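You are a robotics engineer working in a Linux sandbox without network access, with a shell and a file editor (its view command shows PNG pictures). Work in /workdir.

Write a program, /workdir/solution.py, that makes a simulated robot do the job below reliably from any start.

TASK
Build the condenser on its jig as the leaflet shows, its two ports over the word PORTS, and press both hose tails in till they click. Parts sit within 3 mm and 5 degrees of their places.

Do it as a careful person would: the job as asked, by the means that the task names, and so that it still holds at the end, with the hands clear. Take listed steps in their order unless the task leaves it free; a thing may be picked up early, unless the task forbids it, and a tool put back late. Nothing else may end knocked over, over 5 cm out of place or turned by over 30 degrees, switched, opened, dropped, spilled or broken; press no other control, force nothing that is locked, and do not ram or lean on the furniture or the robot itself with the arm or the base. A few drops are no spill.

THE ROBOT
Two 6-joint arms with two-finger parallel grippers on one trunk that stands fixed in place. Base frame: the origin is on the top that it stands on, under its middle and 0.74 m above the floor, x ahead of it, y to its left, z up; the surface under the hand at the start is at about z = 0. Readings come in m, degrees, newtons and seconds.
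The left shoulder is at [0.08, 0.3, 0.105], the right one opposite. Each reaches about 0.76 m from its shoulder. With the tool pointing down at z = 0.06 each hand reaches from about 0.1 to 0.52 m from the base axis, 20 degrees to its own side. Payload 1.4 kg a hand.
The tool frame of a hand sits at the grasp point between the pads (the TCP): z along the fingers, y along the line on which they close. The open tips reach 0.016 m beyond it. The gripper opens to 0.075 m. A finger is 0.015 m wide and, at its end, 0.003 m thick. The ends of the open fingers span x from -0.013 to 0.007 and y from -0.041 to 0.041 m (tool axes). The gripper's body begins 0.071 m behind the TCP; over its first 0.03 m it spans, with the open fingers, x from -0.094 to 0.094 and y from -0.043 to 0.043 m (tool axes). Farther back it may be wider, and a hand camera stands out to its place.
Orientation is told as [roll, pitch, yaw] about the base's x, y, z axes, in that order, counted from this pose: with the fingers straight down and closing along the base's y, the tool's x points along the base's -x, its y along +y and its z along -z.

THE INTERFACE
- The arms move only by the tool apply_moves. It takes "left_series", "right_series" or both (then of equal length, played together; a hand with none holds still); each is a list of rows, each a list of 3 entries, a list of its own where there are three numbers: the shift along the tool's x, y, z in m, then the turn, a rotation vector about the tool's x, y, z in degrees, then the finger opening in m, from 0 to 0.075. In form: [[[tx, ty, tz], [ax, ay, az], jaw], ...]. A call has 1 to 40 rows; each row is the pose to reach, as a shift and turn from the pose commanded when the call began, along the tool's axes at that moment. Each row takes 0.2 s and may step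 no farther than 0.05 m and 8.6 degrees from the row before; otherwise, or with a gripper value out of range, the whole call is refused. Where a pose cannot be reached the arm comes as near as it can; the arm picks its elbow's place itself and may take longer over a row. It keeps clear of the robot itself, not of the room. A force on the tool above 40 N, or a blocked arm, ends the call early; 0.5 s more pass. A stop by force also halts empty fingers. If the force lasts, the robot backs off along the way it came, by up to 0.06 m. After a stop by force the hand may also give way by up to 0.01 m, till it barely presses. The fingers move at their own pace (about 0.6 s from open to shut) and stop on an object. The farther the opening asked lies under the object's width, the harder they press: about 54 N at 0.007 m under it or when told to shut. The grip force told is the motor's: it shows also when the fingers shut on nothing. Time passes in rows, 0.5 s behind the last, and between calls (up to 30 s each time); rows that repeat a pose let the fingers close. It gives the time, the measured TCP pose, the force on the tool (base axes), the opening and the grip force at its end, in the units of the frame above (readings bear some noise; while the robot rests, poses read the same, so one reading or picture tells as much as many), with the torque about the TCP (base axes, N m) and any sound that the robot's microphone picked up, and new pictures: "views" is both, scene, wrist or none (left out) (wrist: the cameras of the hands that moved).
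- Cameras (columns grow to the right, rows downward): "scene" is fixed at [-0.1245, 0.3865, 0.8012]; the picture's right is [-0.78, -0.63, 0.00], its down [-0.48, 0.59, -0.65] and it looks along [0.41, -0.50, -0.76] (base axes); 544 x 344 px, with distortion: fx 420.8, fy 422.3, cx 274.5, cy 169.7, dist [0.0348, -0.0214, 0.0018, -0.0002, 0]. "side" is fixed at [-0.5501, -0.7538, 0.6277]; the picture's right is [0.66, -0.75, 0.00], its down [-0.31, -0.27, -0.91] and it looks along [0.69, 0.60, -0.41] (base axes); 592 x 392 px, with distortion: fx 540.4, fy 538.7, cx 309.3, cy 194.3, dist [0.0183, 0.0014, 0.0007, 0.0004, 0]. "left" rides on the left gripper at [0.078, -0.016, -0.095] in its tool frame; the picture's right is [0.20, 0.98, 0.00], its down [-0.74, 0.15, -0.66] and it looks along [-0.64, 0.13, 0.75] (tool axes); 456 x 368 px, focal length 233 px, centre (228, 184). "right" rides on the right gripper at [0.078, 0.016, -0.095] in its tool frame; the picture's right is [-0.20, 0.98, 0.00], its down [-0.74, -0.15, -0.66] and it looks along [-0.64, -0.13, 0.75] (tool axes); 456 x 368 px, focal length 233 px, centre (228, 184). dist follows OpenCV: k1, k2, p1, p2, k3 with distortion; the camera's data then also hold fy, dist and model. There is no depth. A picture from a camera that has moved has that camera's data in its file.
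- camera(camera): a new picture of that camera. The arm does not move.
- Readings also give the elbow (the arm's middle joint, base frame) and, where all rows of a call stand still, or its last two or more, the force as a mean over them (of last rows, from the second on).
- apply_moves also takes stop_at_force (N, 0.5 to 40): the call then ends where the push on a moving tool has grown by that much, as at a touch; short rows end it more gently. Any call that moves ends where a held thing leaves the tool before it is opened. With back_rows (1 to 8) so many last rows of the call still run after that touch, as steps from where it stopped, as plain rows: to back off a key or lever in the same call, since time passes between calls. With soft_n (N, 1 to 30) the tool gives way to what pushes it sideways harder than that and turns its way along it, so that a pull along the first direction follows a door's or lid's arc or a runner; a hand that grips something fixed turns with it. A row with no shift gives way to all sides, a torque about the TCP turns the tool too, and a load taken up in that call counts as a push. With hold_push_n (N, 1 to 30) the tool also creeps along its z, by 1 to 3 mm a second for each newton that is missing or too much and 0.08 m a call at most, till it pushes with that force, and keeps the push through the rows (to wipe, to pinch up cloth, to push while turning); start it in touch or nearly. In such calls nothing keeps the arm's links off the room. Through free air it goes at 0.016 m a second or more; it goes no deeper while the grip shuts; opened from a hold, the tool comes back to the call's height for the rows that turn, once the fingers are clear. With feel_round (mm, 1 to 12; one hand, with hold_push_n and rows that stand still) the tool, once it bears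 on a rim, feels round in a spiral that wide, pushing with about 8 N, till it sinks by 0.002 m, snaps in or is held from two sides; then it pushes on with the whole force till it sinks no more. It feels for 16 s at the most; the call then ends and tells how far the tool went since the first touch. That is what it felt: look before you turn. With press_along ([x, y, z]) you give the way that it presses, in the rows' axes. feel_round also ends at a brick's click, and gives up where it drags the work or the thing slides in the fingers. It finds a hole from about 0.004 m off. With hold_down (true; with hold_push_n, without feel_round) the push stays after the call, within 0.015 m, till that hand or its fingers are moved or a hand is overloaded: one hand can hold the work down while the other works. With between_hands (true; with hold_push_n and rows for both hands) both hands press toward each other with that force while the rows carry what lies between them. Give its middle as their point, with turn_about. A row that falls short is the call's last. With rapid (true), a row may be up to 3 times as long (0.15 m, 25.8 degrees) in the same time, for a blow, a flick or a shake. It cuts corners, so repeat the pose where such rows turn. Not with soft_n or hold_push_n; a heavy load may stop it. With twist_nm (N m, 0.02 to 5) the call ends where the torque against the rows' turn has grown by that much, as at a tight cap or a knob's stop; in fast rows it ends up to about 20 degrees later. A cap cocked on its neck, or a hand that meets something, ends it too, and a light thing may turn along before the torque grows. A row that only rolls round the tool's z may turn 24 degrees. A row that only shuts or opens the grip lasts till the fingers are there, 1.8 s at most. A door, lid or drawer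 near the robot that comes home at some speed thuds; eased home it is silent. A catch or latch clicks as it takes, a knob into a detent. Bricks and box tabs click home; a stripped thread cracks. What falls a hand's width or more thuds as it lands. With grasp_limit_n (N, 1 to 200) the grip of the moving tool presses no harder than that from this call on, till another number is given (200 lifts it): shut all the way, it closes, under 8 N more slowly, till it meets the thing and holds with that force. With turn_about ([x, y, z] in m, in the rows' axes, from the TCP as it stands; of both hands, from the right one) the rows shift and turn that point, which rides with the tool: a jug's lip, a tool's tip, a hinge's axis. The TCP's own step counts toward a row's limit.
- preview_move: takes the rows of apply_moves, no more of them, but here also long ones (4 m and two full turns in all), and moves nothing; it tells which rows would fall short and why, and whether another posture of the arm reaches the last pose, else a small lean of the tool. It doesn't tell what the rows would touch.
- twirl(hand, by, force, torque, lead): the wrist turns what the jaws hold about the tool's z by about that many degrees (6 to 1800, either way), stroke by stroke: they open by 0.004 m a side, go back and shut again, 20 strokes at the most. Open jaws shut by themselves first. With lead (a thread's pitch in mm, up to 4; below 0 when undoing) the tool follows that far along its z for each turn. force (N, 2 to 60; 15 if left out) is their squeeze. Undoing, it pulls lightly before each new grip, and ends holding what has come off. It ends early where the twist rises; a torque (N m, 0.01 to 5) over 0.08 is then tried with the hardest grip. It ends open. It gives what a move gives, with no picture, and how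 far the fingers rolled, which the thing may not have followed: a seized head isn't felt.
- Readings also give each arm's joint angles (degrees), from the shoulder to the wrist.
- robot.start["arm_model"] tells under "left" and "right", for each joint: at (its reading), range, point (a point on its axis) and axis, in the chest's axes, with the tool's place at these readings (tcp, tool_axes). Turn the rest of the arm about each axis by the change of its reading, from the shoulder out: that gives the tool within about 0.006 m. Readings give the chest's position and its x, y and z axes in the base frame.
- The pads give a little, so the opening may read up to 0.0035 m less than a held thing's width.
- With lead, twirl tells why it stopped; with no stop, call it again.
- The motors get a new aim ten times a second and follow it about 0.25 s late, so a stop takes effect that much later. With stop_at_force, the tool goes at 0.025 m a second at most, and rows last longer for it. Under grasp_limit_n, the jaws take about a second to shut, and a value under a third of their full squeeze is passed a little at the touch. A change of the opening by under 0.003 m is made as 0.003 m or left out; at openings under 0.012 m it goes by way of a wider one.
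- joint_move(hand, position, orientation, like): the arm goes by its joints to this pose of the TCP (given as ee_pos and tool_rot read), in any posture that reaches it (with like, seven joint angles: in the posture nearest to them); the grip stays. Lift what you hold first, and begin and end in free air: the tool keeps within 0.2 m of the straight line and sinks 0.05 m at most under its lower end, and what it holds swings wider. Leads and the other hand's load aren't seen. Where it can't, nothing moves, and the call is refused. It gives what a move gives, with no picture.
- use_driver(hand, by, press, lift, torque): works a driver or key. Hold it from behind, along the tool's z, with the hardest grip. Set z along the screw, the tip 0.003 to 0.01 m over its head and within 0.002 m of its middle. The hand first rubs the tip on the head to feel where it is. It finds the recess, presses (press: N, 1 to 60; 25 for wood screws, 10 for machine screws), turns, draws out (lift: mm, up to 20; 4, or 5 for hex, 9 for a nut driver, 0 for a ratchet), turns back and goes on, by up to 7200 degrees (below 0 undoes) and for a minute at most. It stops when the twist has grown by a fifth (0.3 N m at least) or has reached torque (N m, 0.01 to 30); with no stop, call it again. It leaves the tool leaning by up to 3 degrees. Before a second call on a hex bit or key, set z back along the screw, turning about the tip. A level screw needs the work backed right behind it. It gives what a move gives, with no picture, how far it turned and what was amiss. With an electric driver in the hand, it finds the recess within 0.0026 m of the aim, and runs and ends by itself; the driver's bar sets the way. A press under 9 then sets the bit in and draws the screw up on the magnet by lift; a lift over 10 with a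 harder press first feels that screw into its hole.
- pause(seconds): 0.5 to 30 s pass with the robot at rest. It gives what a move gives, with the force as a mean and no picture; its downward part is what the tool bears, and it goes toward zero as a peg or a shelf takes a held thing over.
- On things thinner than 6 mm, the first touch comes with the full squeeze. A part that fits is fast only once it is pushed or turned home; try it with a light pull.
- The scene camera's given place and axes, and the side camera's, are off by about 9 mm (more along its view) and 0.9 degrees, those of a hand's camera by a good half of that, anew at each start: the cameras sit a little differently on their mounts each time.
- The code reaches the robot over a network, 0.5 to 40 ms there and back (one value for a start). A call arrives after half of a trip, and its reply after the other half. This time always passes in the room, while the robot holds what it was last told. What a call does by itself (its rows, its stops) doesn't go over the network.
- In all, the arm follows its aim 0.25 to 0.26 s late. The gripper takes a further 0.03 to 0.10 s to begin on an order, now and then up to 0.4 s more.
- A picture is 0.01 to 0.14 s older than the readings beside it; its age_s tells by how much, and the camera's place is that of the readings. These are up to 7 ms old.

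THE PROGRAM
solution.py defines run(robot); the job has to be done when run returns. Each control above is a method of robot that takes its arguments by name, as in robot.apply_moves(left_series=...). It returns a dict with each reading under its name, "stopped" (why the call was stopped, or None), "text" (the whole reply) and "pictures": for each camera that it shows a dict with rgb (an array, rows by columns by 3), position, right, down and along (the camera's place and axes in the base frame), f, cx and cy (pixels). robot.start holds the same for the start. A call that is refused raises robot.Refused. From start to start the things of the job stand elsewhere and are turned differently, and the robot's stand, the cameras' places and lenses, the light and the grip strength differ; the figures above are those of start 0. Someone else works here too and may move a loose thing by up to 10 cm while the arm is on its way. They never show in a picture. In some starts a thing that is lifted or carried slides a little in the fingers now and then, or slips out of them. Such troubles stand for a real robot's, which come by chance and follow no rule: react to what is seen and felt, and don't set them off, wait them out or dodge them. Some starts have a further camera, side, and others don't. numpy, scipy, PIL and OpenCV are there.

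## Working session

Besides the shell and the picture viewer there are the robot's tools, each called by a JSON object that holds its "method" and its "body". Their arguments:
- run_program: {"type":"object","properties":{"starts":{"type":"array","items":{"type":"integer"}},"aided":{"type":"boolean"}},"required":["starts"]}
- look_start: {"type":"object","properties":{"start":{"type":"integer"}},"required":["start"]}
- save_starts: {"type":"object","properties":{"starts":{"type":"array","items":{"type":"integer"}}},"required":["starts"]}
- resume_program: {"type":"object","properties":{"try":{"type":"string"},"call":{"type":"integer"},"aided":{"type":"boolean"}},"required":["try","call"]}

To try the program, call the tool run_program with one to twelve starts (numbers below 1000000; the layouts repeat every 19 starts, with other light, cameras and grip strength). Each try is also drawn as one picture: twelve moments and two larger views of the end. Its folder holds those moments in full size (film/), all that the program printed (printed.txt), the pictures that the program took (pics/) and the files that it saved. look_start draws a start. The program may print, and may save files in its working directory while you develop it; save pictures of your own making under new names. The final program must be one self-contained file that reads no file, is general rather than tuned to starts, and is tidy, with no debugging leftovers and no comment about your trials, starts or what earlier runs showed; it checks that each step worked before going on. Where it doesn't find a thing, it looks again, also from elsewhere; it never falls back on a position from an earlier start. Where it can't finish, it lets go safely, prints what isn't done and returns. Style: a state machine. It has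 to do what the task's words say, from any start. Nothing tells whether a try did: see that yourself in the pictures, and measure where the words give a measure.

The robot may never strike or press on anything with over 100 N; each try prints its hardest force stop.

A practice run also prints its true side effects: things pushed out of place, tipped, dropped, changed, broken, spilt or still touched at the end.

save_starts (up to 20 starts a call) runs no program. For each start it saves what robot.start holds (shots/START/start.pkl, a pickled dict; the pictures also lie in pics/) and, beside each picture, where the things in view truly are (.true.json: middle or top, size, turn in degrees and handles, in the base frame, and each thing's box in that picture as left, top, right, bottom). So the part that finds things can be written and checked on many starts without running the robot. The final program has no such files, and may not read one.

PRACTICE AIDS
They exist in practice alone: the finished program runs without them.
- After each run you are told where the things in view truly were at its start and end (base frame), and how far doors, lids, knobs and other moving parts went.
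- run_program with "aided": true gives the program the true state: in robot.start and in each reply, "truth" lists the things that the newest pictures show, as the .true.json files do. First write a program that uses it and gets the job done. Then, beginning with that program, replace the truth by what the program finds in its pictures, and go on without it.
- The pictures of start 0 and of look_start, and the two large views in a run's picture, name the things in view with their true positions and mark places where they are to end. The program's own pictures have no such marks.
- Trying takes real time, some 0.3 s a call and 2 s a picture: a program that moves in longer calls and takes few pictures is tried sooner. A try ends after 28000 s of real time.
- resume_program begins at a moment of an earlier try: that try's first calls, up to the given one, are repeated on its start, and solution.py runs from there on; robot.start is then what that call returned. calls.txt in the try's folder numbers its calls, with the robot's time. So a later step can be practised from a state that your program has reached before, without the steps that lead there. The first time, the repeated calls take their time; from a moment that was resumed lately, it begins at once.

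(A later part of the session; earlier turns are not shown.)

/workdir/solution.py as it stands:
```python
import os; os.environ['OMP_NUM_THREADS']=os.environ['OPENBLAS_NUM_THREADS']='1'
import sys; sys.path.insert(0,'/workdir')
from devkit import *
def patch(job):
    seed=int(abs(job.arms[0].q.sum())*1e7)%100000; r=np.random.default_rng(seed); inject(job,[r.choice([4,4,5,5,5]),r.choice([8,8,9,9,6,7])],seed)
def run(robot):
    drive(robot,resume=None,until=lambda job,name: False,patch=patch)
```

```bash
cd /workdir && cat src/p9_job.py
```

```text
# ----------------------------------------------------------------- the job

# Postures in which a hand stays over all that may stand on the table, and sees it from all sides.
SURVEY = np.array([
    [46, 28, 47, 73, 76, -57], [23, 14, 88, 82, 134, -103], [39, -3, 112, 14, 84, -97],
    [-7, -50, 128, 60, 67, -95], [-30, -30, 115, 81, 84, -104], [-40, -13, 102, 83, 71, -85],
    [-33, -14, 110, 82, 114, -85], [-18, 17, 63, 81, 78, -73], [49, -47, 116, 75, 79, 3],
    [30, -15, 127, 10, 136, 102], [97, -47, 118, 80, 108, 105], [29, 31, 44, 82, 45, 111]]) * DEG
# Where the leaflet may stand, till it is found.
FAR_SIDE = Body("far side", [Block([(x, y, z) for x, z in ((0.42, 0), (0.5, 0.28), (0.8, 0.28), (0.8, 0))
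                                    for y in (-0.5, 0.3)])])
JITTER = np.array([3, 1, 1, 1, 3, 4]) * DEG
CIRCLES = mm(1, 2.5, 2.5, 3.5, 4.5)      # in which a part seeks its way in, try by try
PAST = 3.5 * MM    # a part that gets so far below a rim is past it
GUIDED = 20 * MM   # one that sticks so far below a rim, or so near its seat, cannot fall off
PATIENCE = 10      # troubles or picks for one part
DETOUR = 8         # what it costs to put a part down and take it anew


class Job:
    """The state machine.  Each state is a method that returns the next one."""

    def __init__(self, robot):
        self.arms = [Arm(robot, side) for side in ("right", "left")]
        self.arms[0].other, self.arms[1].other = self.arms[1], self.arms[0]
        self.room = Room(self.arms)
        self.room.things = [FAR_SIDE]
        self.jig, self.seats, self.way, self.views, self.surveys = None, [], None, None, 0
        self.inspections, self.straight, self.trouble = 0, False, None
        self.setbacks = Counter()      # since the last part went in

    def step(self, state):
        try:
            return state()
        except (Trouble, ValueError, LookupError) as trouble:      # the others: a measurement without data
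            note("** trouble:", trouble, *([] if isinstance(trouble, Trouble) else [__import__("traceback").format_exc()[-900:]]))
            self.trouble = trouble
            self.setbacks["troubles"] += 1
            return self.recover if self.setbacks["troubles"] <= PATIENCE + 3 else None

    # What is known.

    @property
    def seated(self):
        """The parts that are built in, but for one that a hand has taken again and what is fast to it."""
        return [seat.body for seat in self.seats if seat.body and (seat.body.host or seat.body) in self.room.things]

    @property
    def next_seat(self):
        return next((seat for seat in self.seats if not seat.done), None)

    def loose(self, kind):
        return [thing for thing in self.room.things if thing.kind == kind and thing not in self.seated]

    def held(self):
        return self.way.correction @ self.way.arm.tool @ self.way.arm.load.frame

    def height(self):
        return self.way.seat.height(self.held())

    def tool_for(self, frames):
        """The tool's poses that bring the held part to these frames."""
        return inverse(self.way.correction) @ frames @ inverse(self.way.arm.load.frame)

    # Finding things.

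    def park(self, arm):
        try:
            self.room.go(arm, PARK)
        except NoWay:
            self.room.go(arm.other, PARK)
            self.room.go(arm, PARK)

    def wake(self):
        for arm in self.arms:
            arm.sweep(arm.q - 12 * DEG * np.eye(6)[1])
            arm.jaw = 0.0
            arm.sweep(PARK)
        return self.survey

    def survey(self):
        """Takes pictures of the table from all round; when it is done again, from other places."""
        room, self.views, self.way = self.room, [], None
        room.cruise = HIGH_CRUISE
        for arm in self.arms:
            arm.jaw = 0.0
            self.park(arm)
        for arm in self.arms:
            for posture in SURVEY + room.chance.normal(size=SURVEY.shape) * JITTER * min(self.surveys, 2):
                q = posture - np.outer(np.arange(0, 0.7, 0.1), posture * np.eye(6)[0])
                found = room.clearances(arm, q, 0.0, mate=arm.other.q)
                q = q[(arm.chain.slack(q) > 2 * DEG) & (found.min(1) > 14 * MM) & (found[:, 0] > 0.14)]
                if len(q):
                    with contextlib.suppress(NoWay):
                        room.go(arm, q[0])
                        self.views.append(arm.look())
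            self.park(arm)
        self.surveys += 1
        return self.study

    def review(self, views):
        """Sees whether the parts that are built in have been lifted or turned since."""
        for seat in self.seats:
            if seat.body not in self.seated or seat.host and not seat.host.body:
                seat.body = None
            elif seat.kind not in ("tube", "tail"):
                others = [self.jig] + [body for body in self.seated if seat.body not in (body, body.host)]
                score, seen = find_in_seat(seat, seat.body.frame, min(seat.entry, GUIDED), views, others)
                if score > FOUND and seat.holds(seen.frame):
                    seat.receive(seat.body, seen.frame)
                elif score > FOUND:
                    seat.body.frame = seat.like(seen.frame, seat.height(seen.frame))
                elif not seat.done:
                    seat.body = None

    def study(self):
        """Finds what is not yet built in; the first time, it also calibrates the arms."""
        room, views = self.room, self.views
        if self.seats:
            rig = Strays(views, 0.5)
            adjust(rig)
            self.review(views)
            known = [self.jig] + self.seated
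        else:
            rig, known = Calibration(self.arms, views), []
        stock = Inventory(views, known, room.pole + room.feet, self.next_seat)
        for kind in ("jig", "leaflet"):
            if stock.lacks(kind):
                raise Trouble(f"the {kind} is not found")
        loose = {thing: freedom([2 * MM, 2 * MM, 0], [0, 0, 2 * DEG])
                 for thing in stock.found if thing.kind not in ("leaflet", "peg")}
        for reach in (8, 4):
            fit = Fit(rig, loose, known, stock.things)
            fit.sight(reach)
            fit.refine([4, 3, 2, 2, 1.5, 1, 1, 1, 0.7, 0.7, 0.5, 0.5][-reach - 4:])
        note("found", [(thing.kind, round(fit.support(thing)[0], 2)) for thing in loose])
        room.things, room.cruise, self.views = stock.things, CRUISE, None
        pinpoint(self.loose("leaflet")[0], views, room.things)
        self.jig = self.loose("jig")[0]
        self.seats = self.seats or seats_on(self.jig)
        return self.choose

    # Taking a part.

    def choose(self):
        """Picks the part, the arm and the grasp for the leaflet's next step."""
        seat = self.next_seat
        if seat is None:
            return self.inspect
        bodies = [seat.body] if seat.body else self.loose(seat.kind)
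        bodies = [body for body in bodies if seat.engages(body.frame)] or bodies
        if not bodies:
            raise Trouble(f"{seat.name} is not found")
        if seat.holds(bodies[0].frame):
            seat.body = bodies[0]
            seat.receive(seat.body, seat.body.frame)
            self.setbacks.clear()
            return self.choose
        self.setbacks["picks"] += 1
        if self.setbacks["picks"] > PATIENCE:
            self.trouble = f"{seat.name} was taken again and again in vain"
            return self.finish

        def effort(way):
            return way.cost + self.setbacks[way.arm] + self.setbacks[way.arm, way.grasp] + DETOUR * (not way.direct)

        found = ways(self.room, bodies, seat)
        if min(map(effort, found), default=np.inf) > DETOUR + 2:
            found += ways(self.room, bodies, seat, direct=False)
        if not found:
            raise Trouble(f"there is no way to take {seat.name}")
        way = self.way = min(found, key=effort)
        way.body.frame = way.body.frame @ way.flip
        note(seat.name, way.arm.side, GRASP_NAME(way), round(way.cost, 1), way.direct)
        return self.reach

    def spot(self, shift, reach):
        """Measures the part that is to be taken anew; returns the view of it."""
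        way, found = self.way, []
        view, body = way.arm.look(), way.body
        scene = [thing for thing in self.room.things if thing is not body]
        guesses = [(angle, shift / 0.06, 0.04) for angle in SPINS.get(body.kind, [0])]
        if body.kind in SPINS:      # most likely, it is still turned as it was
            guesses.append((0, 0.2 * DEG if abs(body.frame[2, 2]) > 0.9 else shift / 0.06, 0))
        for angle, swivel, doubt in guesses:
            seen = body.at(body.frame @ spin(angle * DEG))
            loose = freedom([shift, shift, 2 * MM], [0.3 * DEG, 0.3 * DEG, swivel])
            fit = Fit(Steady([view]), {seen: loose}, scene=scene).run(reach)
            found.append((fit.score(seen) - doubt, fit.support(seen), seen, angle))
        _, (share, count), seen, angle = best_of(found)
        note("  seen", np.round([share, count], 2), offset(seen.frame, body.frame) / np.repeat([MM, DEG], 3))
        if share < FOUND and count > 20:
            raise Trouble(f"the {body.kind} is not where it was")
        body.frame, way.tool = seen.frame, spin(-angle * DEG) @ way.tool
        return view

    def reach(self):
        """Brings the open fingers round the part, and measures it at each stop on the way."""
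        way, room = self.way, self.room
        arm, opening = way.arm, way.grasp.opening
        self.park(arm.other)
        if room.clearances(arm, arm.q[None], opening).min() < MARGIN:
            self.park(arm)
        arm.jaw = opening
        for height, shift, reach in ((45 * MM, 4 * MM, 12), (0, 3 * MM, 14)):
            stop = shifted(backed(way.goal)[-1], height * EZ)
            if height == 0 or np.isfinite(strain(room, arm, stop[None, None], opening)[0]):
                room.go(arm, arm.solve(stop))
                view = self.spot(shift, reach)
                if way.seat.keyed and self.setbacks["picks"] < 5 and find_ports(way.body, [view], room.things):
                    return self.choose
        arm.settle(backed(way.goal, mm(40))[0], 2 * MM)
        arm.settle(way.goal, 1.5 * MM)
        self.spot(1.5 * MM, 8)
        if np.linalg.norm(offset(way.goal, arm.tool)[:3]) > 1.5 * MM:
            arm.settle(way.goal, 1.5 * MM)
        return self.take

    def take(self):
        way = self.way
        arm, body = way.arm, way.body
        arm.grip(0)
        note("  width", arm.width / MM)
        if abs(arm.width - way.grasp.width + 1.5 * MM) > 4 * MM:
            arm.grip(way.grasp.opening)
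            raise Trouble(f"the {body.kind} is not in the fingers")
        arm.load = body.at(inverse(arm.tool) @ body.frame)
        arm.load.frame[1, 3] -= (inverse(arm.tool) @ way.goal)[1, 3]
        self.room.things.remove(body)
        if way.seat.engages(body.frame):
            return self.straighten if way.seat.clicked else self.insert
        arm.glide(shifted(arm.tool, LIFT[-1] * EZ), 0.008)
        return self.bring if way.direct else self.put_down

    def check_grip(self, *views, afresh=False):
        """Sees how the part sits in the fingers; tells whether it has moved there."""
        arm = self.way.arm
        score, load = find_in_fingers(views, arm.load, self.room.things)
        change = offset(load.frame, arm.load.frame)
        at_pads = about(change[:, None], -arm.load.frame[:3, 3])[:3]
        moved = np.linalg.norm(at_pads) > 4 * MM or np.linalg.norm(change[3:]) > 6 * DEG
        note("  grip", score, change / np.repeat([MM, DEG], 3), "MOVED" * bool(moved))
        if score < 0.15:
            raise Trouble(f"the {load.kind} is not seen in the fingers")
        if moved or afresh:
            arm.load = load
        return moved

    # Putting it aside.

    def put_down(self):
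        """Sets the held part on the table, where it can be taken in a better way."""
        way, room = self.way, self.room
        arm, way.direct = way.arm, False
        self.check_grip(arm.look(), afresh=True)
        options = []
        for slope, fall in itertools.product(SLOPES[way.body.kind], mm(0, 8)):
            places = resting_places(room, arm, slope, fall)
            options += [(np.inf, body, fall) for body in places[:1]]
            options += [(onward.cost, onward.body, fall) for onward in ways(room, places, way.seat)[:1]]
            if any(cost < DETOUR for cost, _, _ in options):
                break
        if not options:
            raise Trouble(f"there is no room to put the {way.body.kind} down")
        cost, body, fall = min(options, key=lambda option: option[0])
        note("  put down", body.place, body.frame[:3, 2], cost, fall)
        room.go(arm, arm.solve(shifted(body.frame @ inverse(arm.load.frame), (LIFT[-1] + fall) * EZ)))
        self.check_grip(arm.look())
        tool = shifted(body.frame @ inverse(arm.load.frame), fall * EZ)
        arm.settle(shifted(tool, 8 * MM * EZ), 2 * MM)
        arm.glide(tool, 2 * MM)
        body.frame = shifted(arm.tool @ arm.load.frame, -fall * EZ)
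        rest_on_table(body)
        self.let_go(body)
        return self.choose if way.tries < 2 else self.survey

    def let_go(self, body):
        arm = self.way.arm
        arm.load = None
        arm.grip(arm.width + RELEASE)
        self.room.things.append(body)
        self.room.withdraw(arm)

    # Building it in.

    def bring(self):
        """Carries the held part over its seat, and stops short to see that it is still held as before."""
        way, room = self.way, self.room
        arm, seat, way.correction = way.arm, way.seat, np.eye(4)
        self.check_grip(arm.look(), afresh=True)
        for _ in range(4):
            tools = spin(AZIMUTHS[::PERIODS[seat.kind]]) @ inverse(arm.load.frame)
            costs = placing(room, arm, seat, tools, arm.width, [])[0]
            if costs.min() == np.inf:
                return self.put_down
            note("  place", round(costs.min(), 1))
            hover = seat.above(seat.entry + HOVER) @ tools[costs.argmin()]
            stops = shifted(hover, np.outer(mm(30, 15, 0), EZ))
            room.go(arm, arm.solve(stops[np.isfinite(strain(room, arm, stops[:, None], arm.width)).argmax()]))
            if not self.check_grip(arm.look()):
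                arm.glide(hover)
                return self.insert
        raise Trouble(f"{seat.name} keeps sliding in the fingers")

    def peer(self, arm, points, mate, blockers, liking):
        """Brings an empty hand's camera to the best lookout that it can reach."""
        arm.jaw = 0.0
        for q in itertools.islice(lookouts(self.room, arm, points, mate, blockers, liking), 0, 18, 3):
            with contextlib.suppress(NoWay):
                return self.room.go(arm, q)
        raise NoWay("the work cannot be watched")

    def watch(self, high, low, elsewhere=False):
        """Brings the free hand's camera to where it sees the part's leading end between two
        heights over its seat, from the side and across the working camera's line of sight,
        or else across its own."""
        arm, seat = self.way.arm, self.way.seat
        axis, skin = seat.frame[:3, 2], part(seat.kind).skin()
        points = carry(seat.above(np.array([high, low])), skin[skin[:, 2] < skin[:, 2].min() + 25 * MM][::5])
        points = np.concatenate(points)
        tools = arm.tool[None]
        if arm.load:
            tools = self.tool_for(seat.nearest(self.held(), np.array([low, high, self.way.fall, seat.entry + HOVER])))
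        eye = carry(arm.other.tool, arm.other.mount[:3, 3]) if elsewhere else carry(tools[0], arm.mount[:3, 3])
        across = unit(np.cross(points.mean(0) - eye, axis))
        unlike = [self.jig, self.way.body] + [body for body in self.seated if body.kind != seat.kind]
        blockers = [arm.hand().at(tools[0])] + [thing for thing in self.room.things if thing not in unlike]
        mate = np.r_[arm.solve(tools), [arm.q]]
        self.peer(arm.other, points, mate[np.isfinite(mate).all(1)], blockers,
                  lambda sight: (1.5 + elsewhere) * np.abs(sight @ across) - 1.5 * np.abs(sight @ axis))

    def sight(self, thorough=False, all_round=False):
        """Measures the held part against its seat with both cameras; all round, the free one looks from two sides."""
        way, scene, marks = self.way, self.room.things, [self.jig] + self.seated
        arm, host = way.arm, way.seat.host
        views = [arm.look(), arm.other.look()]
        if all_round:
            self.watch(self.height(), self.height() - 14 * MM, elsewhere=True)
            views.append(arm.other.look())
        in_sight = scene + [arm.load.at(views[0].tool @ arm.load.frame)]
        steady(views, marks, in_sight)
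        if host and (thorough or all_round):
            find_ports(host.body, views, in_sight)
        shift, tilt = np.array([1 * MM, 1.5 * DEG]) * (1 + (self.check_grip(*views) or thorough or all_round))
        held = arm.load.at(views[0].tool @ arm.load.frame)
        twist = 0.1 * DEG if held.kind == "collar" else tilt      # its holes look like the tubes' ends behind them
        loose = {held: in_fingers(views[0].tool, held, shift, tilt, twist)}
        if host:
            loose[host.body] = freedom(0.3 * MM, [0.3 * DEG, 0.3 * DEG, 2 * DEG])
        Fit(Strays(views), loose, [body for body in marks if body not in loose], scene, {held: views[0]}).run(14)
        note("  held", np.round(LAST[0].support(held), 2),
             [np.round(LAST[0].support(body)[0], 2) for body in marks],
             offset(inverse(views[0].tool) @ held.frame, arm.load.frame) / np.repeat([MM, DEG], 3),
             offset(host.body.frame, host.plan) / np.repeat([MM, DEG], 3) if host else "")
        arm.load = held.at(inverse(views[0].tool) @ held.frame)
        if np.linalg.norm(offset(held.frame, arm.tool @ arm.load.frame)[:3]) > 20 * MM:
            raise Trouble(f"{way.seat.name} is not seen well against its seat")
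        way.correction = held.frame @ inverse(arm.tool @ arm.load.frame)
        note("  miss", self.miss() / np.repeat([MM, DEG], 3))

    def line_up(self, height, all_round=False):
        """Brings the held part to a height over its seat, till both cameras see it there."""
        way = self.way
        for _ in range(4):
            way.arm.settle(self.tool_for(way.seat.nearest(self.held(), height)))
            before = self.held()
            self.sight(all_round=all_round)
            change = offset(self.held(), before)
            if np.linalg.norm(change[:3]) < 1 * MM and np.linalg.norm(change[3:]) < 1 * DEG:
                break

    def stir(self, heights, radii, twist=0.0):
        """Lowers the held part through some heights while it circles, so that it finds its way in."""
        way = self.way
        phase = np.arange(len(heights)) * 2 * np.pi / 7.3 + self.room.chance.uniform(0, 2 * np.pi)
        circles = pose(np.c_[radii * np.cos(phase), radii * np.sin(phase), heights])
        frames = way.seat.nearest(self.held(), 0.0) @ circles @ spin(twist * radii / radii.max() * np.sin(0.62 * phase))
        tools = self.tool_for(frames)
        way.arm.follow(tools[way.arm.chain.slack(way.arm.solve(tools)) > 0.5 * DEG])
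        note("  stir", heights[-1] / MM, radii.max() / MM, "->", self.miss() / np.repeat([MM, DEG], 3), way.arm.force)

    def thread(self, gate, attempt):
        """Tries to get the held part past a rim."""
        self.line_up(gate + 4 * MM, all_round=attempt > 1)
        radius, share = CIRCLES[attempt], np.linspace(0, 1, 40 if attempt else 20)
        twist = (1 < PERIODS[self.way.seat.kind] < 36) * radius * DEG / MM
        self.stir(gate + np.interp(share, [0, 0.15, 0.7, 1], mm(3, -1, -4, -7)),
                  np.interp(share, [0, 0.15, 0.7, 1], [0, 0.2 * radius, radius, 0]), twist)

    def lower(self, height):
        """Lowers the held part along what guides it, a little at a time."""
        for _ in range(20):
            before = self.height()
            if before < height + 1.5 * MM:
                return True
            heights = np.linspace(before, max(before - 12 * MM, height - 1 * MM), 9)[1:]
            self.stir(heights, mm(0.6, 1, 1, 1, 1, 1, 0.6, 0))
            if self.height() > before - 1 * MM:
                return False

    def insert(self):
        way = self.way
        arm, seat = way.arm, way.seat
        grip = inverse(seat.frame) @ seat.nearest(self.held(), 0.0) @ inverse(arm.load.frame)
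        way.fall = placing(self.room, arm, seat, grip[None], arm.width, [])[1][0]
        note("  fall", way.fall / MM)
        self.watch(self.height(), max(min(self.height(), seat.gates[0]) - 10 * MM, 0))
        self.sight(thorough=True)
        if self.height() > seat.entry or seat.keyed:
            self.line_up(min(self.height() + 2 * MM, seat.entry + 8 * MM))
        tries = Counter()
        while self.height() > seat.gates[-1] - PAST:
            gate = seat.gates[np.argmax(self.height() > seat.gates - PAST)]
            if tries[gate] == len(CIRCLES):
                raise Trouble(f"{seat.name} does not go in")
            if self.height() > gate + 12 * MM:
                self.lower(gate + 6 * MM)
                self.watch(gate + 6 * MM, gate - 10 * MM)
            self.thread(gate, tries[gate])
            tries[gate] += 1
        if seat.host:
            return self.press
        if not self.lower(way.fall):
            self.sight()
            if not self.lower(way.fall) and self.height() > max(seat.gates[-1] - GUIDED, GUIDED):
                raise Trouble(f"{seat.name} does not go down")
        return self.release

    def planned(self):
        """The held part's pose in its seat, with the seat where it ought to be."""
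        seat = self.way.seat
        return seat.plan @ inverse(seat.frame) @ seat.nearest(self.held(), 0.0)

    def press(self):
        """Presses a hose tail straight in, harder and harder, till it clicks."""
        arm, seat = self.way.arm, self.way.seat
        arm.clicked = False
        if not self.lower(1 * MM) and self.height() > HOME:
            raise Trouble(f"{seat.name} does not slide in")
        tool = self.tool_for(self.planned())
        for force in np.arange(6, 34, 3):
            arm.push(tool, -force * seat.plan[:3, 2], seat.plan[:3, 3])
            note("  push", force, arm.force, self.miss() / np.repeat([MM, DEG], 3), arm.clicked)
            seat.clicked = arm.clicked
            if seat.clicked or "force" in (arm.reply["stopped"] or ""):
                break
        arm.push(tool, np.zeros(3), seat.plan[:3, 3])
        if not seat.clicked:
            raise Trouble(f"{seat.name} does not click")
        return self.straighten

    def ports_aside(self, views, *tails):
        """Measures the jacket, with the hose tails that are fast in it, against the jig.

        Returns how far the tails stand aside, and the turn that sets them right."""
        seat = next(seat.host for seat in self.seats if seat.host)
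        jacket, marks = seat.body, [self.jig, *tails] + [body for body in self.seated if body is not seat.body]
        seat.receive(jacket, jacket.frame)
        steady(views, [body for body in marks if not body.host], self.room.things + list(tails))
        for _ in range(2):
            loose = {jacket: freedom(0.4 * MM, [1.2 * DEG, 1.2 * DEG, 3 * DEG])}
            Fit(Strays(views), loose, marks, self.room.things).run(14)
        twist = seat.twist(jacket.frame)
        note("  aside", twist * TAILS_OUT / MM, offset(jacket.frame, seat.plan) / np.repeat([MM, DEG], 3),
             [np.round(LAST[0].support(body), 2) for body in LAST[0].bodies if body.host or body is jacket])
        seat.receive(jacket, jacket.frame)
        return abs(twist) * TAILS_OUT, seat.plan @ spin(-twist) @ inverse(seat.plan)

    def straighten(self):
        """Turns the jacket by the hose tail in the fingers till the ports are right over their word."""
        way, arm = self.way, self.way.arm
        way.seat.receive(way.body, self.held())
        for _ in range(5):
            aside, remedy = self.ports_aside([arm.look(), arm.other.look()], way.body)
            if aside < 0.8 * MM:
                break
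            arm.glide(remedy @ arm.tool, 1 * MM)
        return self.release

    def release(self):
        way = self.way
        way.fall = 0.0 if way.seat.clicked else max(self.height(), 0)
        way.seat.receive(way.body, self.held())
        self.let_go(way.body)
        return self.verify

    def verify(self):
        """Looks whether the part that was let go has gone home."""
        way, scene = self.way, self.room.things
        arm, seat, body = way.arm, way.seat, way.body
        self.watch(way.fall, 0.0)
        views = [arm.look(), arm.other.look()]
        steady(views, [self.jig] + self.seated, scene)
        others = [thing for thing in scene if body not in (thing, thing.host)]
        score, seen = find_in_seat(seat, body.frame, way.fall, views, others)
        note("  seated", score, offset(seen.frame, body.frame) / np.repeat([MM, DEG], 3))
        if score < FOUND:
            raise Trouble(f"{seat.name} is not seen in its seat")
        body.frame = seat.like(seen.frame, seat.height(seen.frame))
        return self.choose

    def inspect(self):
        """Looks at the finished work with the hands clear; ports that have turned are set right."""
        tails, views, self.way = [seat for seat in self.seats if seat.host], [], None
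        points = np.concatenate([carry(self.jig.frame, LABEL.corners)] + [seat.body.skin()[::9] for seat in tails])
        for arm in self.arms:
            self.park(arm.other)
            with contextlib.suppress(NoWay):
                self.peer(arm, points, arm.other.q, [thing for thing in self.room.things if not thing.host],
                          lambda sight: -2 * np.abs(sight @ self.jig.frame[:3, 1]))
                views.append(arm.look())
        self.inspections += 1
        self.straight = self.ports_aside(views)[0] < 1.8 * MM
        found = [way for seat in tails for way in ways(self.room, [seat.body], seat, direct=False)
                 ] if not self.straight and self.inspections < 4 else []
        if not found:
            return self.finish
        self.way = min(found, key=lambda way: way.cost)
        self.way.seat.body = None
        return self.reach

    # When something has gone wrong, and at the end.

    def recover(self):
        """A part that is still held is tried once more, and else set down.  Empty hands look anew."""
        way = self.way
        if way:
            self.setbacks.update([way.arm] + [(way.arm, way.grasp)] * 2)
        if way is None or way.arm.load is None:
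            for arm in self.arms:
                self.room.withdraw(arm, rise=0.3)
            return self.survey if self.setbacks["troubles"] <= PATIENCE else self.finish
        way.tries += 1
        if way.seat.clicked or any(thing.host is way.body for thing in self.room.things):
            return self.release
        if way.tries > 4 or self.setbacks["troubles"] > PATIENCE:
            return self.shed
        if way.seat.engages(self.held()):
            heights = np.linspace(self.height(), way.seat.entry + HOVER, 30)[1:]
            way.arm.follow(self.tool_for(way.seat.nearest(self.held(), heights)))
        with contextlib.suppress(NoWay):
            self.room.go(way.arm.other, PARK)
        return self.bring if way.direct and way.tries == 1 else self.put_down

    def shed(self):
        """Lowers the held part straight down as far as there is room, and lets it go."""
        arm = self.way.arm
        tools = shifted(arm.tool, np.outer(np.arange(0, -0.3, -3 * MM), EZ))
        q = arm.solve(tools)
        q = q[np.logical_and.accumulate(arm.chain.slack(q) > 1 * DEG)]
        if len(q):
            found = self.room.clearances(arm, q, arm.width, arm.load)
            free = np.logical_and.accumulate(np.all(found > np.minimum(found[0], 1 * MM) - 1 * MM, axis=1))
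            with contextlib.suppress(Trouble):
                arm.glide(tools[free.sum() - 1], 3 * MM)
        if arm.load:
            self.let_go(arm.load.at(arm.tool @ arm.load.frame))
        return self.recover

    def finish(self):
        for arm in self.arms:
            self.park(arm)

    def report(self):
        undone = [seat.name for seat in self.seats if not seat.done]
        if not self.seats:
            print(f"Not done, since {self.trouble}. Nothing is built.")
        elif undone:
            print(f"Not done, since {self.trouble}. Still to be built in:", ", ".join(undone))
        elif not self.straight:
            print("Not done: all parts are in, but the ports are not seen right over their word.")
        else:
            print("The condenser is built.")


def run(robot):
    job = Job(robot)
    state = job.wake
    while state:
        state = job.step(state)
    job.report()
```

```bash
cd /workdir && cp final.py solution.py && rm -rf src_037 && cp -r src src_037 && cp final.py final_037.py && grep -n "note\|LAST\|GRASP_NAME\|__import__\|open(" solution.py | head; sed -n 1,125p solution.py
```

```text
"""Builds the tube condenser on its jig with two arms and their hand cameras.

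The readings of the arms are off by degrees, so the program first calibrates
both arms against the room with their own cameras.  Every part is then found by
its colour, measured by fitting its outline, gripped, and aligned with its seat
while both hand cameras watch.  A state machine runs the steps of the leaflet,
checks each one and goes back where one fails.
"""
import contextlib
import heapq
import itertools
from collections import Counter
from functools import cached_property

import cv2
import numpy as np
from scipy import ndimage, sparse
from scipy.linalg import block_diag
from scipy.sparse.csgraph import connected_components
from scipy.spatial import ConvexHull, cKDTree
from scipy.spatial.transform import Rotation

MM = 0.001
DEG = np.pi / 180
EX, EY, EZ = np.eye(3)


class Trouble(Exception):
    """A step did not work; the state machine decides how to go on."""


class NoWay(Trouble):
    """An arm has not moved, since no free way was found for it."""


# ---------------------------------------------------------------- geometry

def unit(v):
    return v / np.maximum(np.linalg.norm(v, axis=-1, keepdims=True), 1e-12)


def wrap(angle, period=2 * np.pi):
    return (angle + period / 2) % period - period / 2


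def turn(vector):
    """Rotation matrices for rotation vectors."""
    vector = np.asarray(vector, float)
    return Rotation.from_rotvec(vector.reshape(-1, 3)).as_matrix().reshape(vector.shape + (3,))


def pose(place=(0, 0, 0), axes=np.eye(3)):
    place, axes = np.asarray(place, float), np.asarray(axes, float)
    out = np.zeros(np.broadcast_shapes(place.shape[:-1], axes.shape[:-2]) + (4, 4))
    out[..., :3, :3], out[..., :3, 3], out[..., 3, 3] = axes, place, 1
    return out


def spin(angle, axis=EZ):
    return pose(axes=turn(np.multiply.outer(angle, axis)))


def inverse(frame):
    axes = np.swapaxes(frame[..., :3, :3], -1, -2)
    return pose(-(axes @ frame[..., :3, 3:])[..., 0], axes)


def carry(frame, points):
    """Points given in a frame, told in the frame's parent."""
    return points @ np.swapaxes(frame[..., :3, :3], -1, -2) + (
        frame[..., None, :3, 3] if np.ndim(points) > 1 else frame[..., :3, 3])


def offset(frame, origin):
    """Shift and rotation vector (parent's axes) that take origin to frame."""
    return np.r_[frame[:3, 3] - origin[:3, 3],
                 Rotation.from_matrix(frame[:3, :3] @ origin[:3, :3].T).as_rotvec()]


def nudged(frame, step):
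    """The frame shifted and turned about its own origin, in its parent's axes."""
    step = np.asarray(step, float)
    return pose(frame[..., :3, 3] + step[..., :3], turn(step[..., 3:]) @ frame[..., :3, :3])


def shifted(frame, shift):
    return pose(shift) @ frame


def squared(axes):
    left, _, right = np.linalg.svd(axes)
    return left @ right


def heading(vector):
    return np.arctan2(vector[1], vector[0])


def angle_about(axis, start, end):
    return np.arctan2(np.cross(start, end) @ axis,
                      np.sum(start * end, -1) - (start @ axis) * (end @ axis))


def freedom(shift, tilt, axes=np.eye(3)):
    """Columns that span how far a body may be shifted and turned along some axes."""
    return np.kron(np.eye(2), axes) * np.r_[np.broadcast_to(shift, 3), np.broadcast_to(tilt, 3)]


def about(twists, lever):
    """The same twists, told at a point that lies a lever away."""
    return np.r_[twists[:3] + np.cross(twists[3:].T, lever).T, twists[3:]]


def pointing(azimuth, tilt, roll=0.0):
    """Tool pose that leans from straight down toward an azimuth.

    With a positive tilt the hand's camera is below the fingers, with a negative
    one it is above them and the fingers point the other way."""
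    return spin(azimuth) @ spin(np.pi - np.asarray(tilt), EY) @ spin(roll)


# ------------------------------------------------------------------ solids

SPACING = 9 * MM      # of the points that stand for a solid's skin
```

```bash
cd /workdir && cat src/p8_plan.py; cat src/p2_parts.py
```

```text
# -------------------------------------------------------- grasps and seats

AZIMUTHS = np.arange(0, 360, 10) * DEG
# Steps of azimuth after which a part looks the same.
PERIODS = {"tube": 1, "collar": 9, "jacket": 36, "cone": 1, "tail": 1}
BACK = mm(0, 25, 50)      # how far the hand stands back on its way to or from a grasp
LIFT = mm(20, 45)
HOVER = 17 * MM           # over a seat's entry
HOME = 4.5 * MM           # a part that is seen less high over its seat is past all rims
ASKEW = 8 * DEG           # a jacket that is turned less is set right by its hose tails
RELEASE = 10 * MM         # how much wider than a part the fingers open in its seat


class Grasp:
    """The tool's poses round a part's axis, in the part's frame, and the part's width there."""

    def __init__(self, width, height, lean, depth=0.0, cost=0.0):
        self.width, self.cost = width * MM, cost
        self.opening = min(self.width + 24 * MM, OPEN)
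        self.tools = pose(height * MM * EZ) @ spin(AZIMUTHS) @ lean @ pose(-depth * MM * EZ)


def leaning(width, height, tilt, depth=0.0, cost=0.0):
    return Grasp(width, height, pointing(0, tilt * DEG), depth, cost)


def shallow(width, height, tilt, past, cost=0.0):
    """A grasp of a thin part that lies: the fingertips go only so far past its axis."""
    depth = 16 - (past - 4.5 * abs(np.cos(tilt * DEG))) / abs(np.sin(tilt * DEG))
    return leaning(width, height, tilt, depth, cost)


GRASPS = {
    "tube": [leaning(16, 110, tilt, cost=abs(tilt - 25) / 20) for tilt in (15, 25, 35, 45, 55)]
    + [leaning(16, 110, tilt, cost=1.5) for tilt in (-25, -45)]
    + [shallow(16, 108, tilt, 5, 3) for tilt in (58, 66, 78, 90, -48, -60, -75)]
    + [shallow(16, height, tilt, 5, 4) for height in (60, 95) for tilt in (75, 110, -60)],
    "collar": [leaning(58, height, tilt, cost=abs(tilt + 32) / 40)
               for height, tilt in ((23, -38), (22, -33), (20, -26), (20, 0), (20, 20), (20, 35))]
    + [leaning(58, 22, tilt, depth, 2) for tilt, depth in ((-45, 5), (-52, 5), (55, 0), (65, 0))]
    + [leaning(58, 15.5, 90, cost=3)],
    "jacket": [leaning(54, height, tilt, cost=abs(tilt - 40) / 30 + (height - 80) / 50)
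               for height in (80, 94) for tilt in (20, 30, 40, 50, 60)]
    + [leaning(54, 53, tilt, cost=2) for tilt in (-50, -60, 68, 90)]
    + [leaning(54, 99, tilt, cost=3) for tilt in (-45, -60, -75, 75, 90)],
    "cone": [leaning(24, 64, tilt, cost=abs(abs(tilt) - 30) / 30) for tilt in (10, 20, 30, 40, 50, -30, -45)]
    + [shallow(24, 59, tilt, 8, 2) for tilt in (-50, -65, -80, 60, 75, 85, 105)]
    + [leaning(54, 11, tilt, cost=3) for tilt in (90, 115, 145, -145)],
    "tail": [shallow(width, height, tilt, 6.5, (width < 20) * 1.0) for width, height in ((22, 7), (12, 25))
             for tilt in (-48, -55, -65, -78, -90, -105, -120, -128, 55, 65, 78, 90, 105, 120)]
    + [Grasp(47, 12, pointing(0, 90 * DEG, roll * DEG), 9.5, 2) for roll in (-90, 90)],
}


class Seat:
    """Where a part belongs.  It comes in along its own -z: it is clear of everything above
    the entry's height and may catch on a rim at each gate's.  Where the hand has no room,
    it is let go from one of the falls."""

    def __init__(self, name, kind, frame, entry, gates, falls=(0,), host=None):
        self.name, self.kind, self.plan, self.host = name, kind, frame, host
        self.entry, self.gates, self.falls = entry * MM, mm(*gates), mm(*falls)
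        self.keyed = PERIODS[kind] == len(AZIMUTHS)      # only one turn is right, though any fits
        self.body = None      # the part, once it is in
        self.clicked = False

    @property
    def frame(self):
        """A seat on the part of another seat, its host, moves with that part."""
        if self.host and self.host.body:
            return self.host.body.frame @ inverse(self.host.plan) @ self.plan
        return self.plan

    def above(self, heights):
        return self.frame @ pose(np.multiply.outer(heights, EZ))

    def height(self, frame):
        return (frame[:3, 3] - self.frame[:3, 3]) @ self.frame[:3, 2]

    def engages(self, frame):
        """Whether a part at this frame is on its way in."""
        local = inverse(self.frame) @ frame
        return np.hypot(*local[:2, 3]) < 8 * MM and local[2, 2] > 0.96 and local[2, 3] < self.entry + 2 * MM

    def holds(self, frame):
        """Whether a part at this frame is home.  A hose tail is so once it has clicked."""
        askew = self.keyed and abs(self.twist(frame)) > ASKEW
        return self.engages(frame) and not askew and (self.clicked if self.host else self.height(frame) < HOME)

    @property
    def done(self):
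        return self.body is not None and self.holds(self.body.frame)

    def receive(self, body, like):
        """Notes that a part is home, turned like a frame."""
        body.host = self.host and self.host.body
        body.frame = self.like(like, 0.0) if self.keyed else self.nearest(like, 0.0)

    def angle(self, frame):
        local = self.frame[:3, :3].T @ frame[:3, :3]
        return np.arctan2(local[1, 0] - local[0, 1], local[0, 0] + local[1, 1])

    def twist(self, frame):
        """How far a part at this frame is turned about the seat's axis from where it is right."""
        period = PERIODS[self.kind]
        return (period > 1) * wrap(self.angle(frame), period * AZIMUTHS[1])

    def like(self, frame, height):
        """The pose at a height over the seat that is turned like a frame."""
        return self.above(height) @ spin(self.angle(frame))

    def nearest(self, frame, height):
        """The right pose at a height over the seat that is turned most like a frame."""
        return self.like(frame, height) @ spin(-self.twist(frame))


def seats_on(jig):
    """The leaflet's steps, in their order."""
    def at(x, y, z):
        return jig.frame @ pose((x, y, z * MM))

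    jacket = Seat("the jacket", "jacket", at(0, 0, 29), 113, [113, 14])
    return ([Seat("a tube", "tube", at(x, y, 22), 60, [60], range(0, 31, 6)) for x, y in PINS]
            + [Seat("the lower collar", "collar", at(0, 0, 12), 130, [116], range(0, 31, 6)), jacket]
            + [Seat(f"the {name} hose tail", "tail", jacket.plan @ port @ pose(47 * MM * EZ), 11.3, [11.3], host=jacket)
               for name, port in zip(("lower", "upper"), PORTS)]
            + [Seat("the upper collar", "collar", at(0, 0, 121), 21, [14, 8]),
               Seat("the cone", "cone", at(0, 0, 138), 14, [14])])


def strain(room, arm, tools, opening, ignore=()):
    """How tight each row of poses is for an arm, in reach and in room; infinite where it won't do."""
    q = arm.solve(tools)
    slack = arm.chain.slack(q).min(1)
    able = slack > 2 * DEG
    cost = np.full(len(tools), np.inf)
    if able.any():
        found = room.clearances(arm, q[able].reshape(-1, 6), opening, ignore=ignore)
        found = found.reshape(able.sum(), tools.shape[1], -1).min(1)
        tight = np.exp((3 * MM - np.maximum(found, 0)) / (4 * MM)).sum(1) + np.exp((4 - slack[able] / DEG) / 4)
        cost[able] = np.where(found.min(1) > 2 * MM, tight, np.inf)
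    return cost


def backed(tools, distances=BACK):
    return tools[..., None, :, :] @ pose(np.multiply.outer(-distances, EZ))


def lifted(tools):
    return pose(np.outer(LIFT, EZ)) @ tools[:, None]


def taking(room, arm, body, frame, grasp):
    """The cost of taking a body, as it stands in a frame, with a grasp from each azimuth."""
    tools = frame @ grasp.tools
    cost = np.full(len(tools), np.inf)
    able = carry(tools, arm.shape(grasp.opening)[1])[..., 2].min(1) > 2 * MM
    if able.any():
        cost[able] = strain(room, arm, backed(tools[able]), grasp.opening)
        able = np.isfinite(cost)
    if able.any():
        cost[able] += 0.3 * strain(room, arm, tools[able, None], grasp.width + 8 * MM)
        cost[able] += 0.3 * strain(room, arm, lifted(tools[able]), grasp.width, [body])
    return cost


def placing(room, arm, seat, tools, width, ignore):
    """The cost of seating a part that is held in these ways, and from what height it is let go."""
    heights = np.linspace(seat.falls[-1], seat.entry + HOVER, 5)[1:]
    way_in = strain(room, arm, seat.above(heights) @ tools[:, None], width + RELEASE, ignore)
    costs = np.full((len(seat.falls), len(tools)), np.inf)
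    able = np.isfinite(way_in)
    for k, fall in reversed(list(enumerate(seat.falls))):
        if able.any():
            lowest = seat.above(fall) @ tools[able, None]
            costs[k, able] = strain(room, arm, lowest, width + RELEASE, ignore) + fall / (15 * MM)
            able = np.isfinite(costs[k])
    return 0.5 * way_in + costs.min(0), seat.falls[::-1][costs[::-1].argmin(0)]


class Way:
    """An arm and a grasp that bring a body into a seat, or else only pick it up."""

    def __init__(self, cost, arm, body, flip, grasp, tool, seat, direct):
        self.cost, self.arm, self.body, self.flip, self.grasp, self.tool = cost, arm, body, flip, grasp, tool
        self.seat, self.direct = seat, direct
        self.fall, self.correction, self.tries = 0.0, np.eye(4), 0

    @property
    def goal(self):
        """Where the tool takes the body."""
        return self.body.frame @ self.tool


def ways(room, bodies, seat, direct=True):
    """The best way with each arm and grasp for each of these bodies, the easiest first."""
    found, period = [], PERIODS[seat.kind]
    stands = [(body, np.eye(4)) for body in bodies]
    stands += [(body, FLIPS[body.kind]) for body in bodies if body.kind in FLIPS and not seat.engages(body.frame)]
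    for arm, grasp in itertools.product(room.arms, GRASPS[seat.kind]):
        places = placing(room, arm, seat, grasp.tools, grasp.width, bodies)[0] if direct else 0 * AZIMUTHS
        places = np.resize(places.reshape(-1, period).min(0), len(AZIMUTHS))
        for body, flip in stands if np.isfinite(places).any() else ():
            costs = grasp.cost + taking(room, arm, body, body.frame @ flip, grasp) + places
            found.append(Way(costs.min(), arm, body, flip, grasp, grasp.tools[costs.argmin()], seat, direct))
    return sorted((way for way in found if way.cost < np.inf), key=lambda way: way.cost)


def resting_places(room, arm, slope, fall):
    """Some free places on the table for the part that an arm holds, easy ones first.

    It is to rest there at a slope, and be let go from a fall."""
    chance, own, count = room.chance, arm.load.at(np.eye(4)), 6000
    rolls = chance.choice(ROLLS[own.kind], count) * DEG
    frames = spin(chance.uniform(0, 2 * np.pi, count)) @ spin(slope * DEG, EY) @ spin(rolls)
    frames[:, :2, 3] = chance.uniform((0.1, -0.45), (0.44, 0.4), (count, 2))
    frames[:, 2, 3] = -(frames[:, 2, :3] @ own.skin().T).min(1)
    tools = shifted(frames, fall * EZ) @ inverse(arm.load.frame)
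    able = np.flatnonzero((arm.chain.slack(arm.solve(tools)) > 5 * DEG) & (np.abs(tools[:, 2, 1]) < 0.3))[:600]
    if len(able):
        able = able[gaps(room.pole + room.feet + room.things, carry(frames[able], own.skin())).min(1) > 30 * MM][:150]
    costs = strain(room, arm, np.concatenate([backed(tools[able]), lifted(tools[able])], 1), arm.width + RELEASE)
    order = np.argsort(costs + 0.5 * chance.uniform(size=len(costs)))
    return [own.at(frames[able[k]]) for k in order[:20] if costs[k] < np.inf]


def lookouts(room, arm, points, mate, blockers, liking):
    """Joint angles from which an arm's camera sees some points well, the best first.

    The other arm will stand at the q's in mate; liking rates the lines of sight."""
    middle = points.mean(0)
    q, eyes = vantages(arm, middle, (0.14, 0.19, 0.25, 0.32))
    q, eyes = np.r_[q, [arm.q]], np.r_[eyes, [arm.tool @ arm.mount]]
    sight = middle - eyes[:, :3, 3]
    local = carry(inverse(eyes), points)
    x, y = np.moveaxis(local[..., :2] / np.maximum(local[..., 2:], 1 * MM), -1, 0)
    framed = (np.abs(x) < 0.85) & (np.abs(y) < 0.68) & (y < 1.6 * np.abs(x) - 0.2)
    cost = (np.linalg.norm(sight, axis=1) / 0.15 - liking(unit(sight)) + 6 * (1 - framed.mean(1))
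            + np.maximum(q[:, 2] - 135 * DEG, 0) * 3 + 0.5 * travel(q, arm.q))
    cost[-1] -= 0.3
    found = []
    for batch in np.array_split(np.argsort(cost), len(cost) // 60 + 1):
        while found and found[0][0] < cost[batch[0]]:
            yield q[heapq.heappop(found)[1]]
        for k, clear in zip(batch, room.clearances(arm, q[batch], 0.0, mate=mate)):
            if clear.min() > MARGIN - 5 * MM:
                rays = points - eyes[k, :3, 3]
                reach = np.min([body.hit(eyes[k, :3, 3], unit(rays)) for body in blockers], axis=0)
                hidden = np.mean(reach < np.linalg.norm(rays, axis=1) - 2 * MM)
                tight = 0.4 * np.exp(2 - clear.min() / (10 * MM)) + 3 * max(CRUISE - clear[0], 0)
                heapq.heappush(found, (cost[k] + 4 * hidden + tight, k))
    yield from (q[k] for _, k in sorted(found))
# ------------------------------------------------------------------- parts

def mm(*values):
    return np.array(values, float) * MM


CORNERS = np.array([(1, 1), (-1, 1), (-1, -1), (1, -1)])
PINS = CORNERS * 10.3 * MM
PEGS = mm(-72, -24, 24, 72)
PORTS = [pose(z * EZ) @ spin(90 * DEG, EY) for z in mm(28, 78)]
TAILS_OUT = 59 * MM      # from the jacket's axis to the middle of a hose tail
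HEXAGON = [(11 * np.cos(a), 11 * np.sin(a), z) for a in np.arange(30, 360, 60) * DEG for z in (0, 14.2)]
LABEL = Block.box(mm(39.5, 55.5), mm(-30, 30), mm(11.4, 11.7))

# Things stand on their origin.  The jacket's ports and the jig's label lie along x.
# A hose tail's origin is at its shoulder, and z points to its barbed end.
MODELS = {
    "tube": [pipe(*mm(8, 7, 0, 120))],
    "collar": [pipe(*mm(29, 27.5, 0, 31)),
               Lathe(mm((0, 14), (27.5, 14), (27.5, 17), (0, 17)), rims=mm((27.4, 14), (27.4, 17)),
                     holes=[(x, y, 8.5 * MM) for x, y in PINS])],
    "jacket": [pipe(*mm(27, 25.3, 0, 106))] + [pipe(*mm(8.3, 7, 26, 47), port) for port in PORTS],
    "cone": [Lathe(mm((27, 0), (27, 22), (12, 48)), rims=mm((27, 0))),
             Lathe(mm((12, 48), (12, 66), (10.6, 66), (10.6, 48)), rims=mm((12, 66), (10.6, 66)))],
    "tail": [Block(mm(*HEXAGON)), Lathe(mm((0, -11.3), (6, -11.3), (6, 0))),
             Lathe(mm((5.9, 14.2), (5.9, 29.5), (5.2, 35.5), (0, 35.5)),
                   rims=mm((3.8, 35.5), (5.2, 35.5), (5.9, 14.2)))],
    "board": [Block.box(mm(-100, 100), mm(-30, 30), mm(0, 16))],
    "peg": [Lathe(mm((6, 0), (6, 25), (0, 25)))],
    "jig": [Block.box(mm(-60, 60), mm(-65, 65), mm(0, 11.5)), LABEL] + [
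        Lathe(mm((8, 12), (8, 22), (6.9, 22), (6.9, 74), (4.1, 82), (0, 82)), pose((x, y, 0)),
              rims=mm((8, 12), (8, 22), (4.1, 82))) for x, y in PINS],
    "leaflet": [Block([(x, y, z) for y in mm(-210, 210) for x, z in mm((-97, 0), (56, 265), (97, 0))])],
}
COPPER = ("tube", "collar", "jacket", "cone")
COLOURED = COPPER + ("tail", "board", "peg")
LYING = pose(mm(12, 0, 9.5)) @ spin(-90 * DEG, EY)      # a hose tail on a flat of its hexagon
# Parts that look the same when they are turned end for end.
FLIPS = {kind: pose(length * MM * EZ) @ spin(np.pi, EX)
         for kind, length in (("tube", 120), ("collar", 31), ("jacket", 106))}
# The angles from upright at which parts come to rest, and how they may then be rolled.
SLOPES = {"tube": [90, 0, 180], "collar": [0, 180, 90], "jacket": [0, 180, 90],
          "cone": [0, 90, 108.8], "tail": [90]}
ROLLS = {"tube": range(0, 360, 10), "collar": range(0, 360, 2), "jacket": [-65.5, 65.5],
         "cone": range(0, 360, 10), "tail": range(0, 360, 60)}
SPINS = {"collar": range(0, 90, 15)}      # about its axis, which only a close look tells apart


def part(kind, frame=np.eye(4)):
    return Body(kind, MODELS[kind], frame)


def rest_on_table(body):
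    """Where a part is found nearly at rest on the table, sets it right there."""
    rested, middle = body.at(body.frame), MODELS[body.kind][0].ball[0] * EZ

    def settle(angles, angle, reach, axis):
        miss = min(wrap(np.array(angles) * DEG - angle), key=abs)
        if abs(miss) < reach:
            centre = pose(carry(rested.frame, middle))
            rested.frame = centre @ spin(miss, axis) @ inverse(centre) @ rested.frame

    axis = body.frame[:3, 2]
    settle(SLOPES[body.kind], np.arccos(np.clip(axis[2], -1, 1)), 4 * DEG, unit(np.cross(EZ, axis)))
    x, y, z = rested.frame[2, :3]
    if abs(z) < 0.01 or abs(z) < 0.5 and body.kind == "cone":
        settle(ROLLS[body.kind], np.arctan2(y, -x), 31 * DEG, rested.frame[:3, 2])
    gap = rested.skin()[:, 2].min()
    if abs(gap) < 6 * MM:
        body.frame = shifted(rested.frame, -gap * EZ)
```

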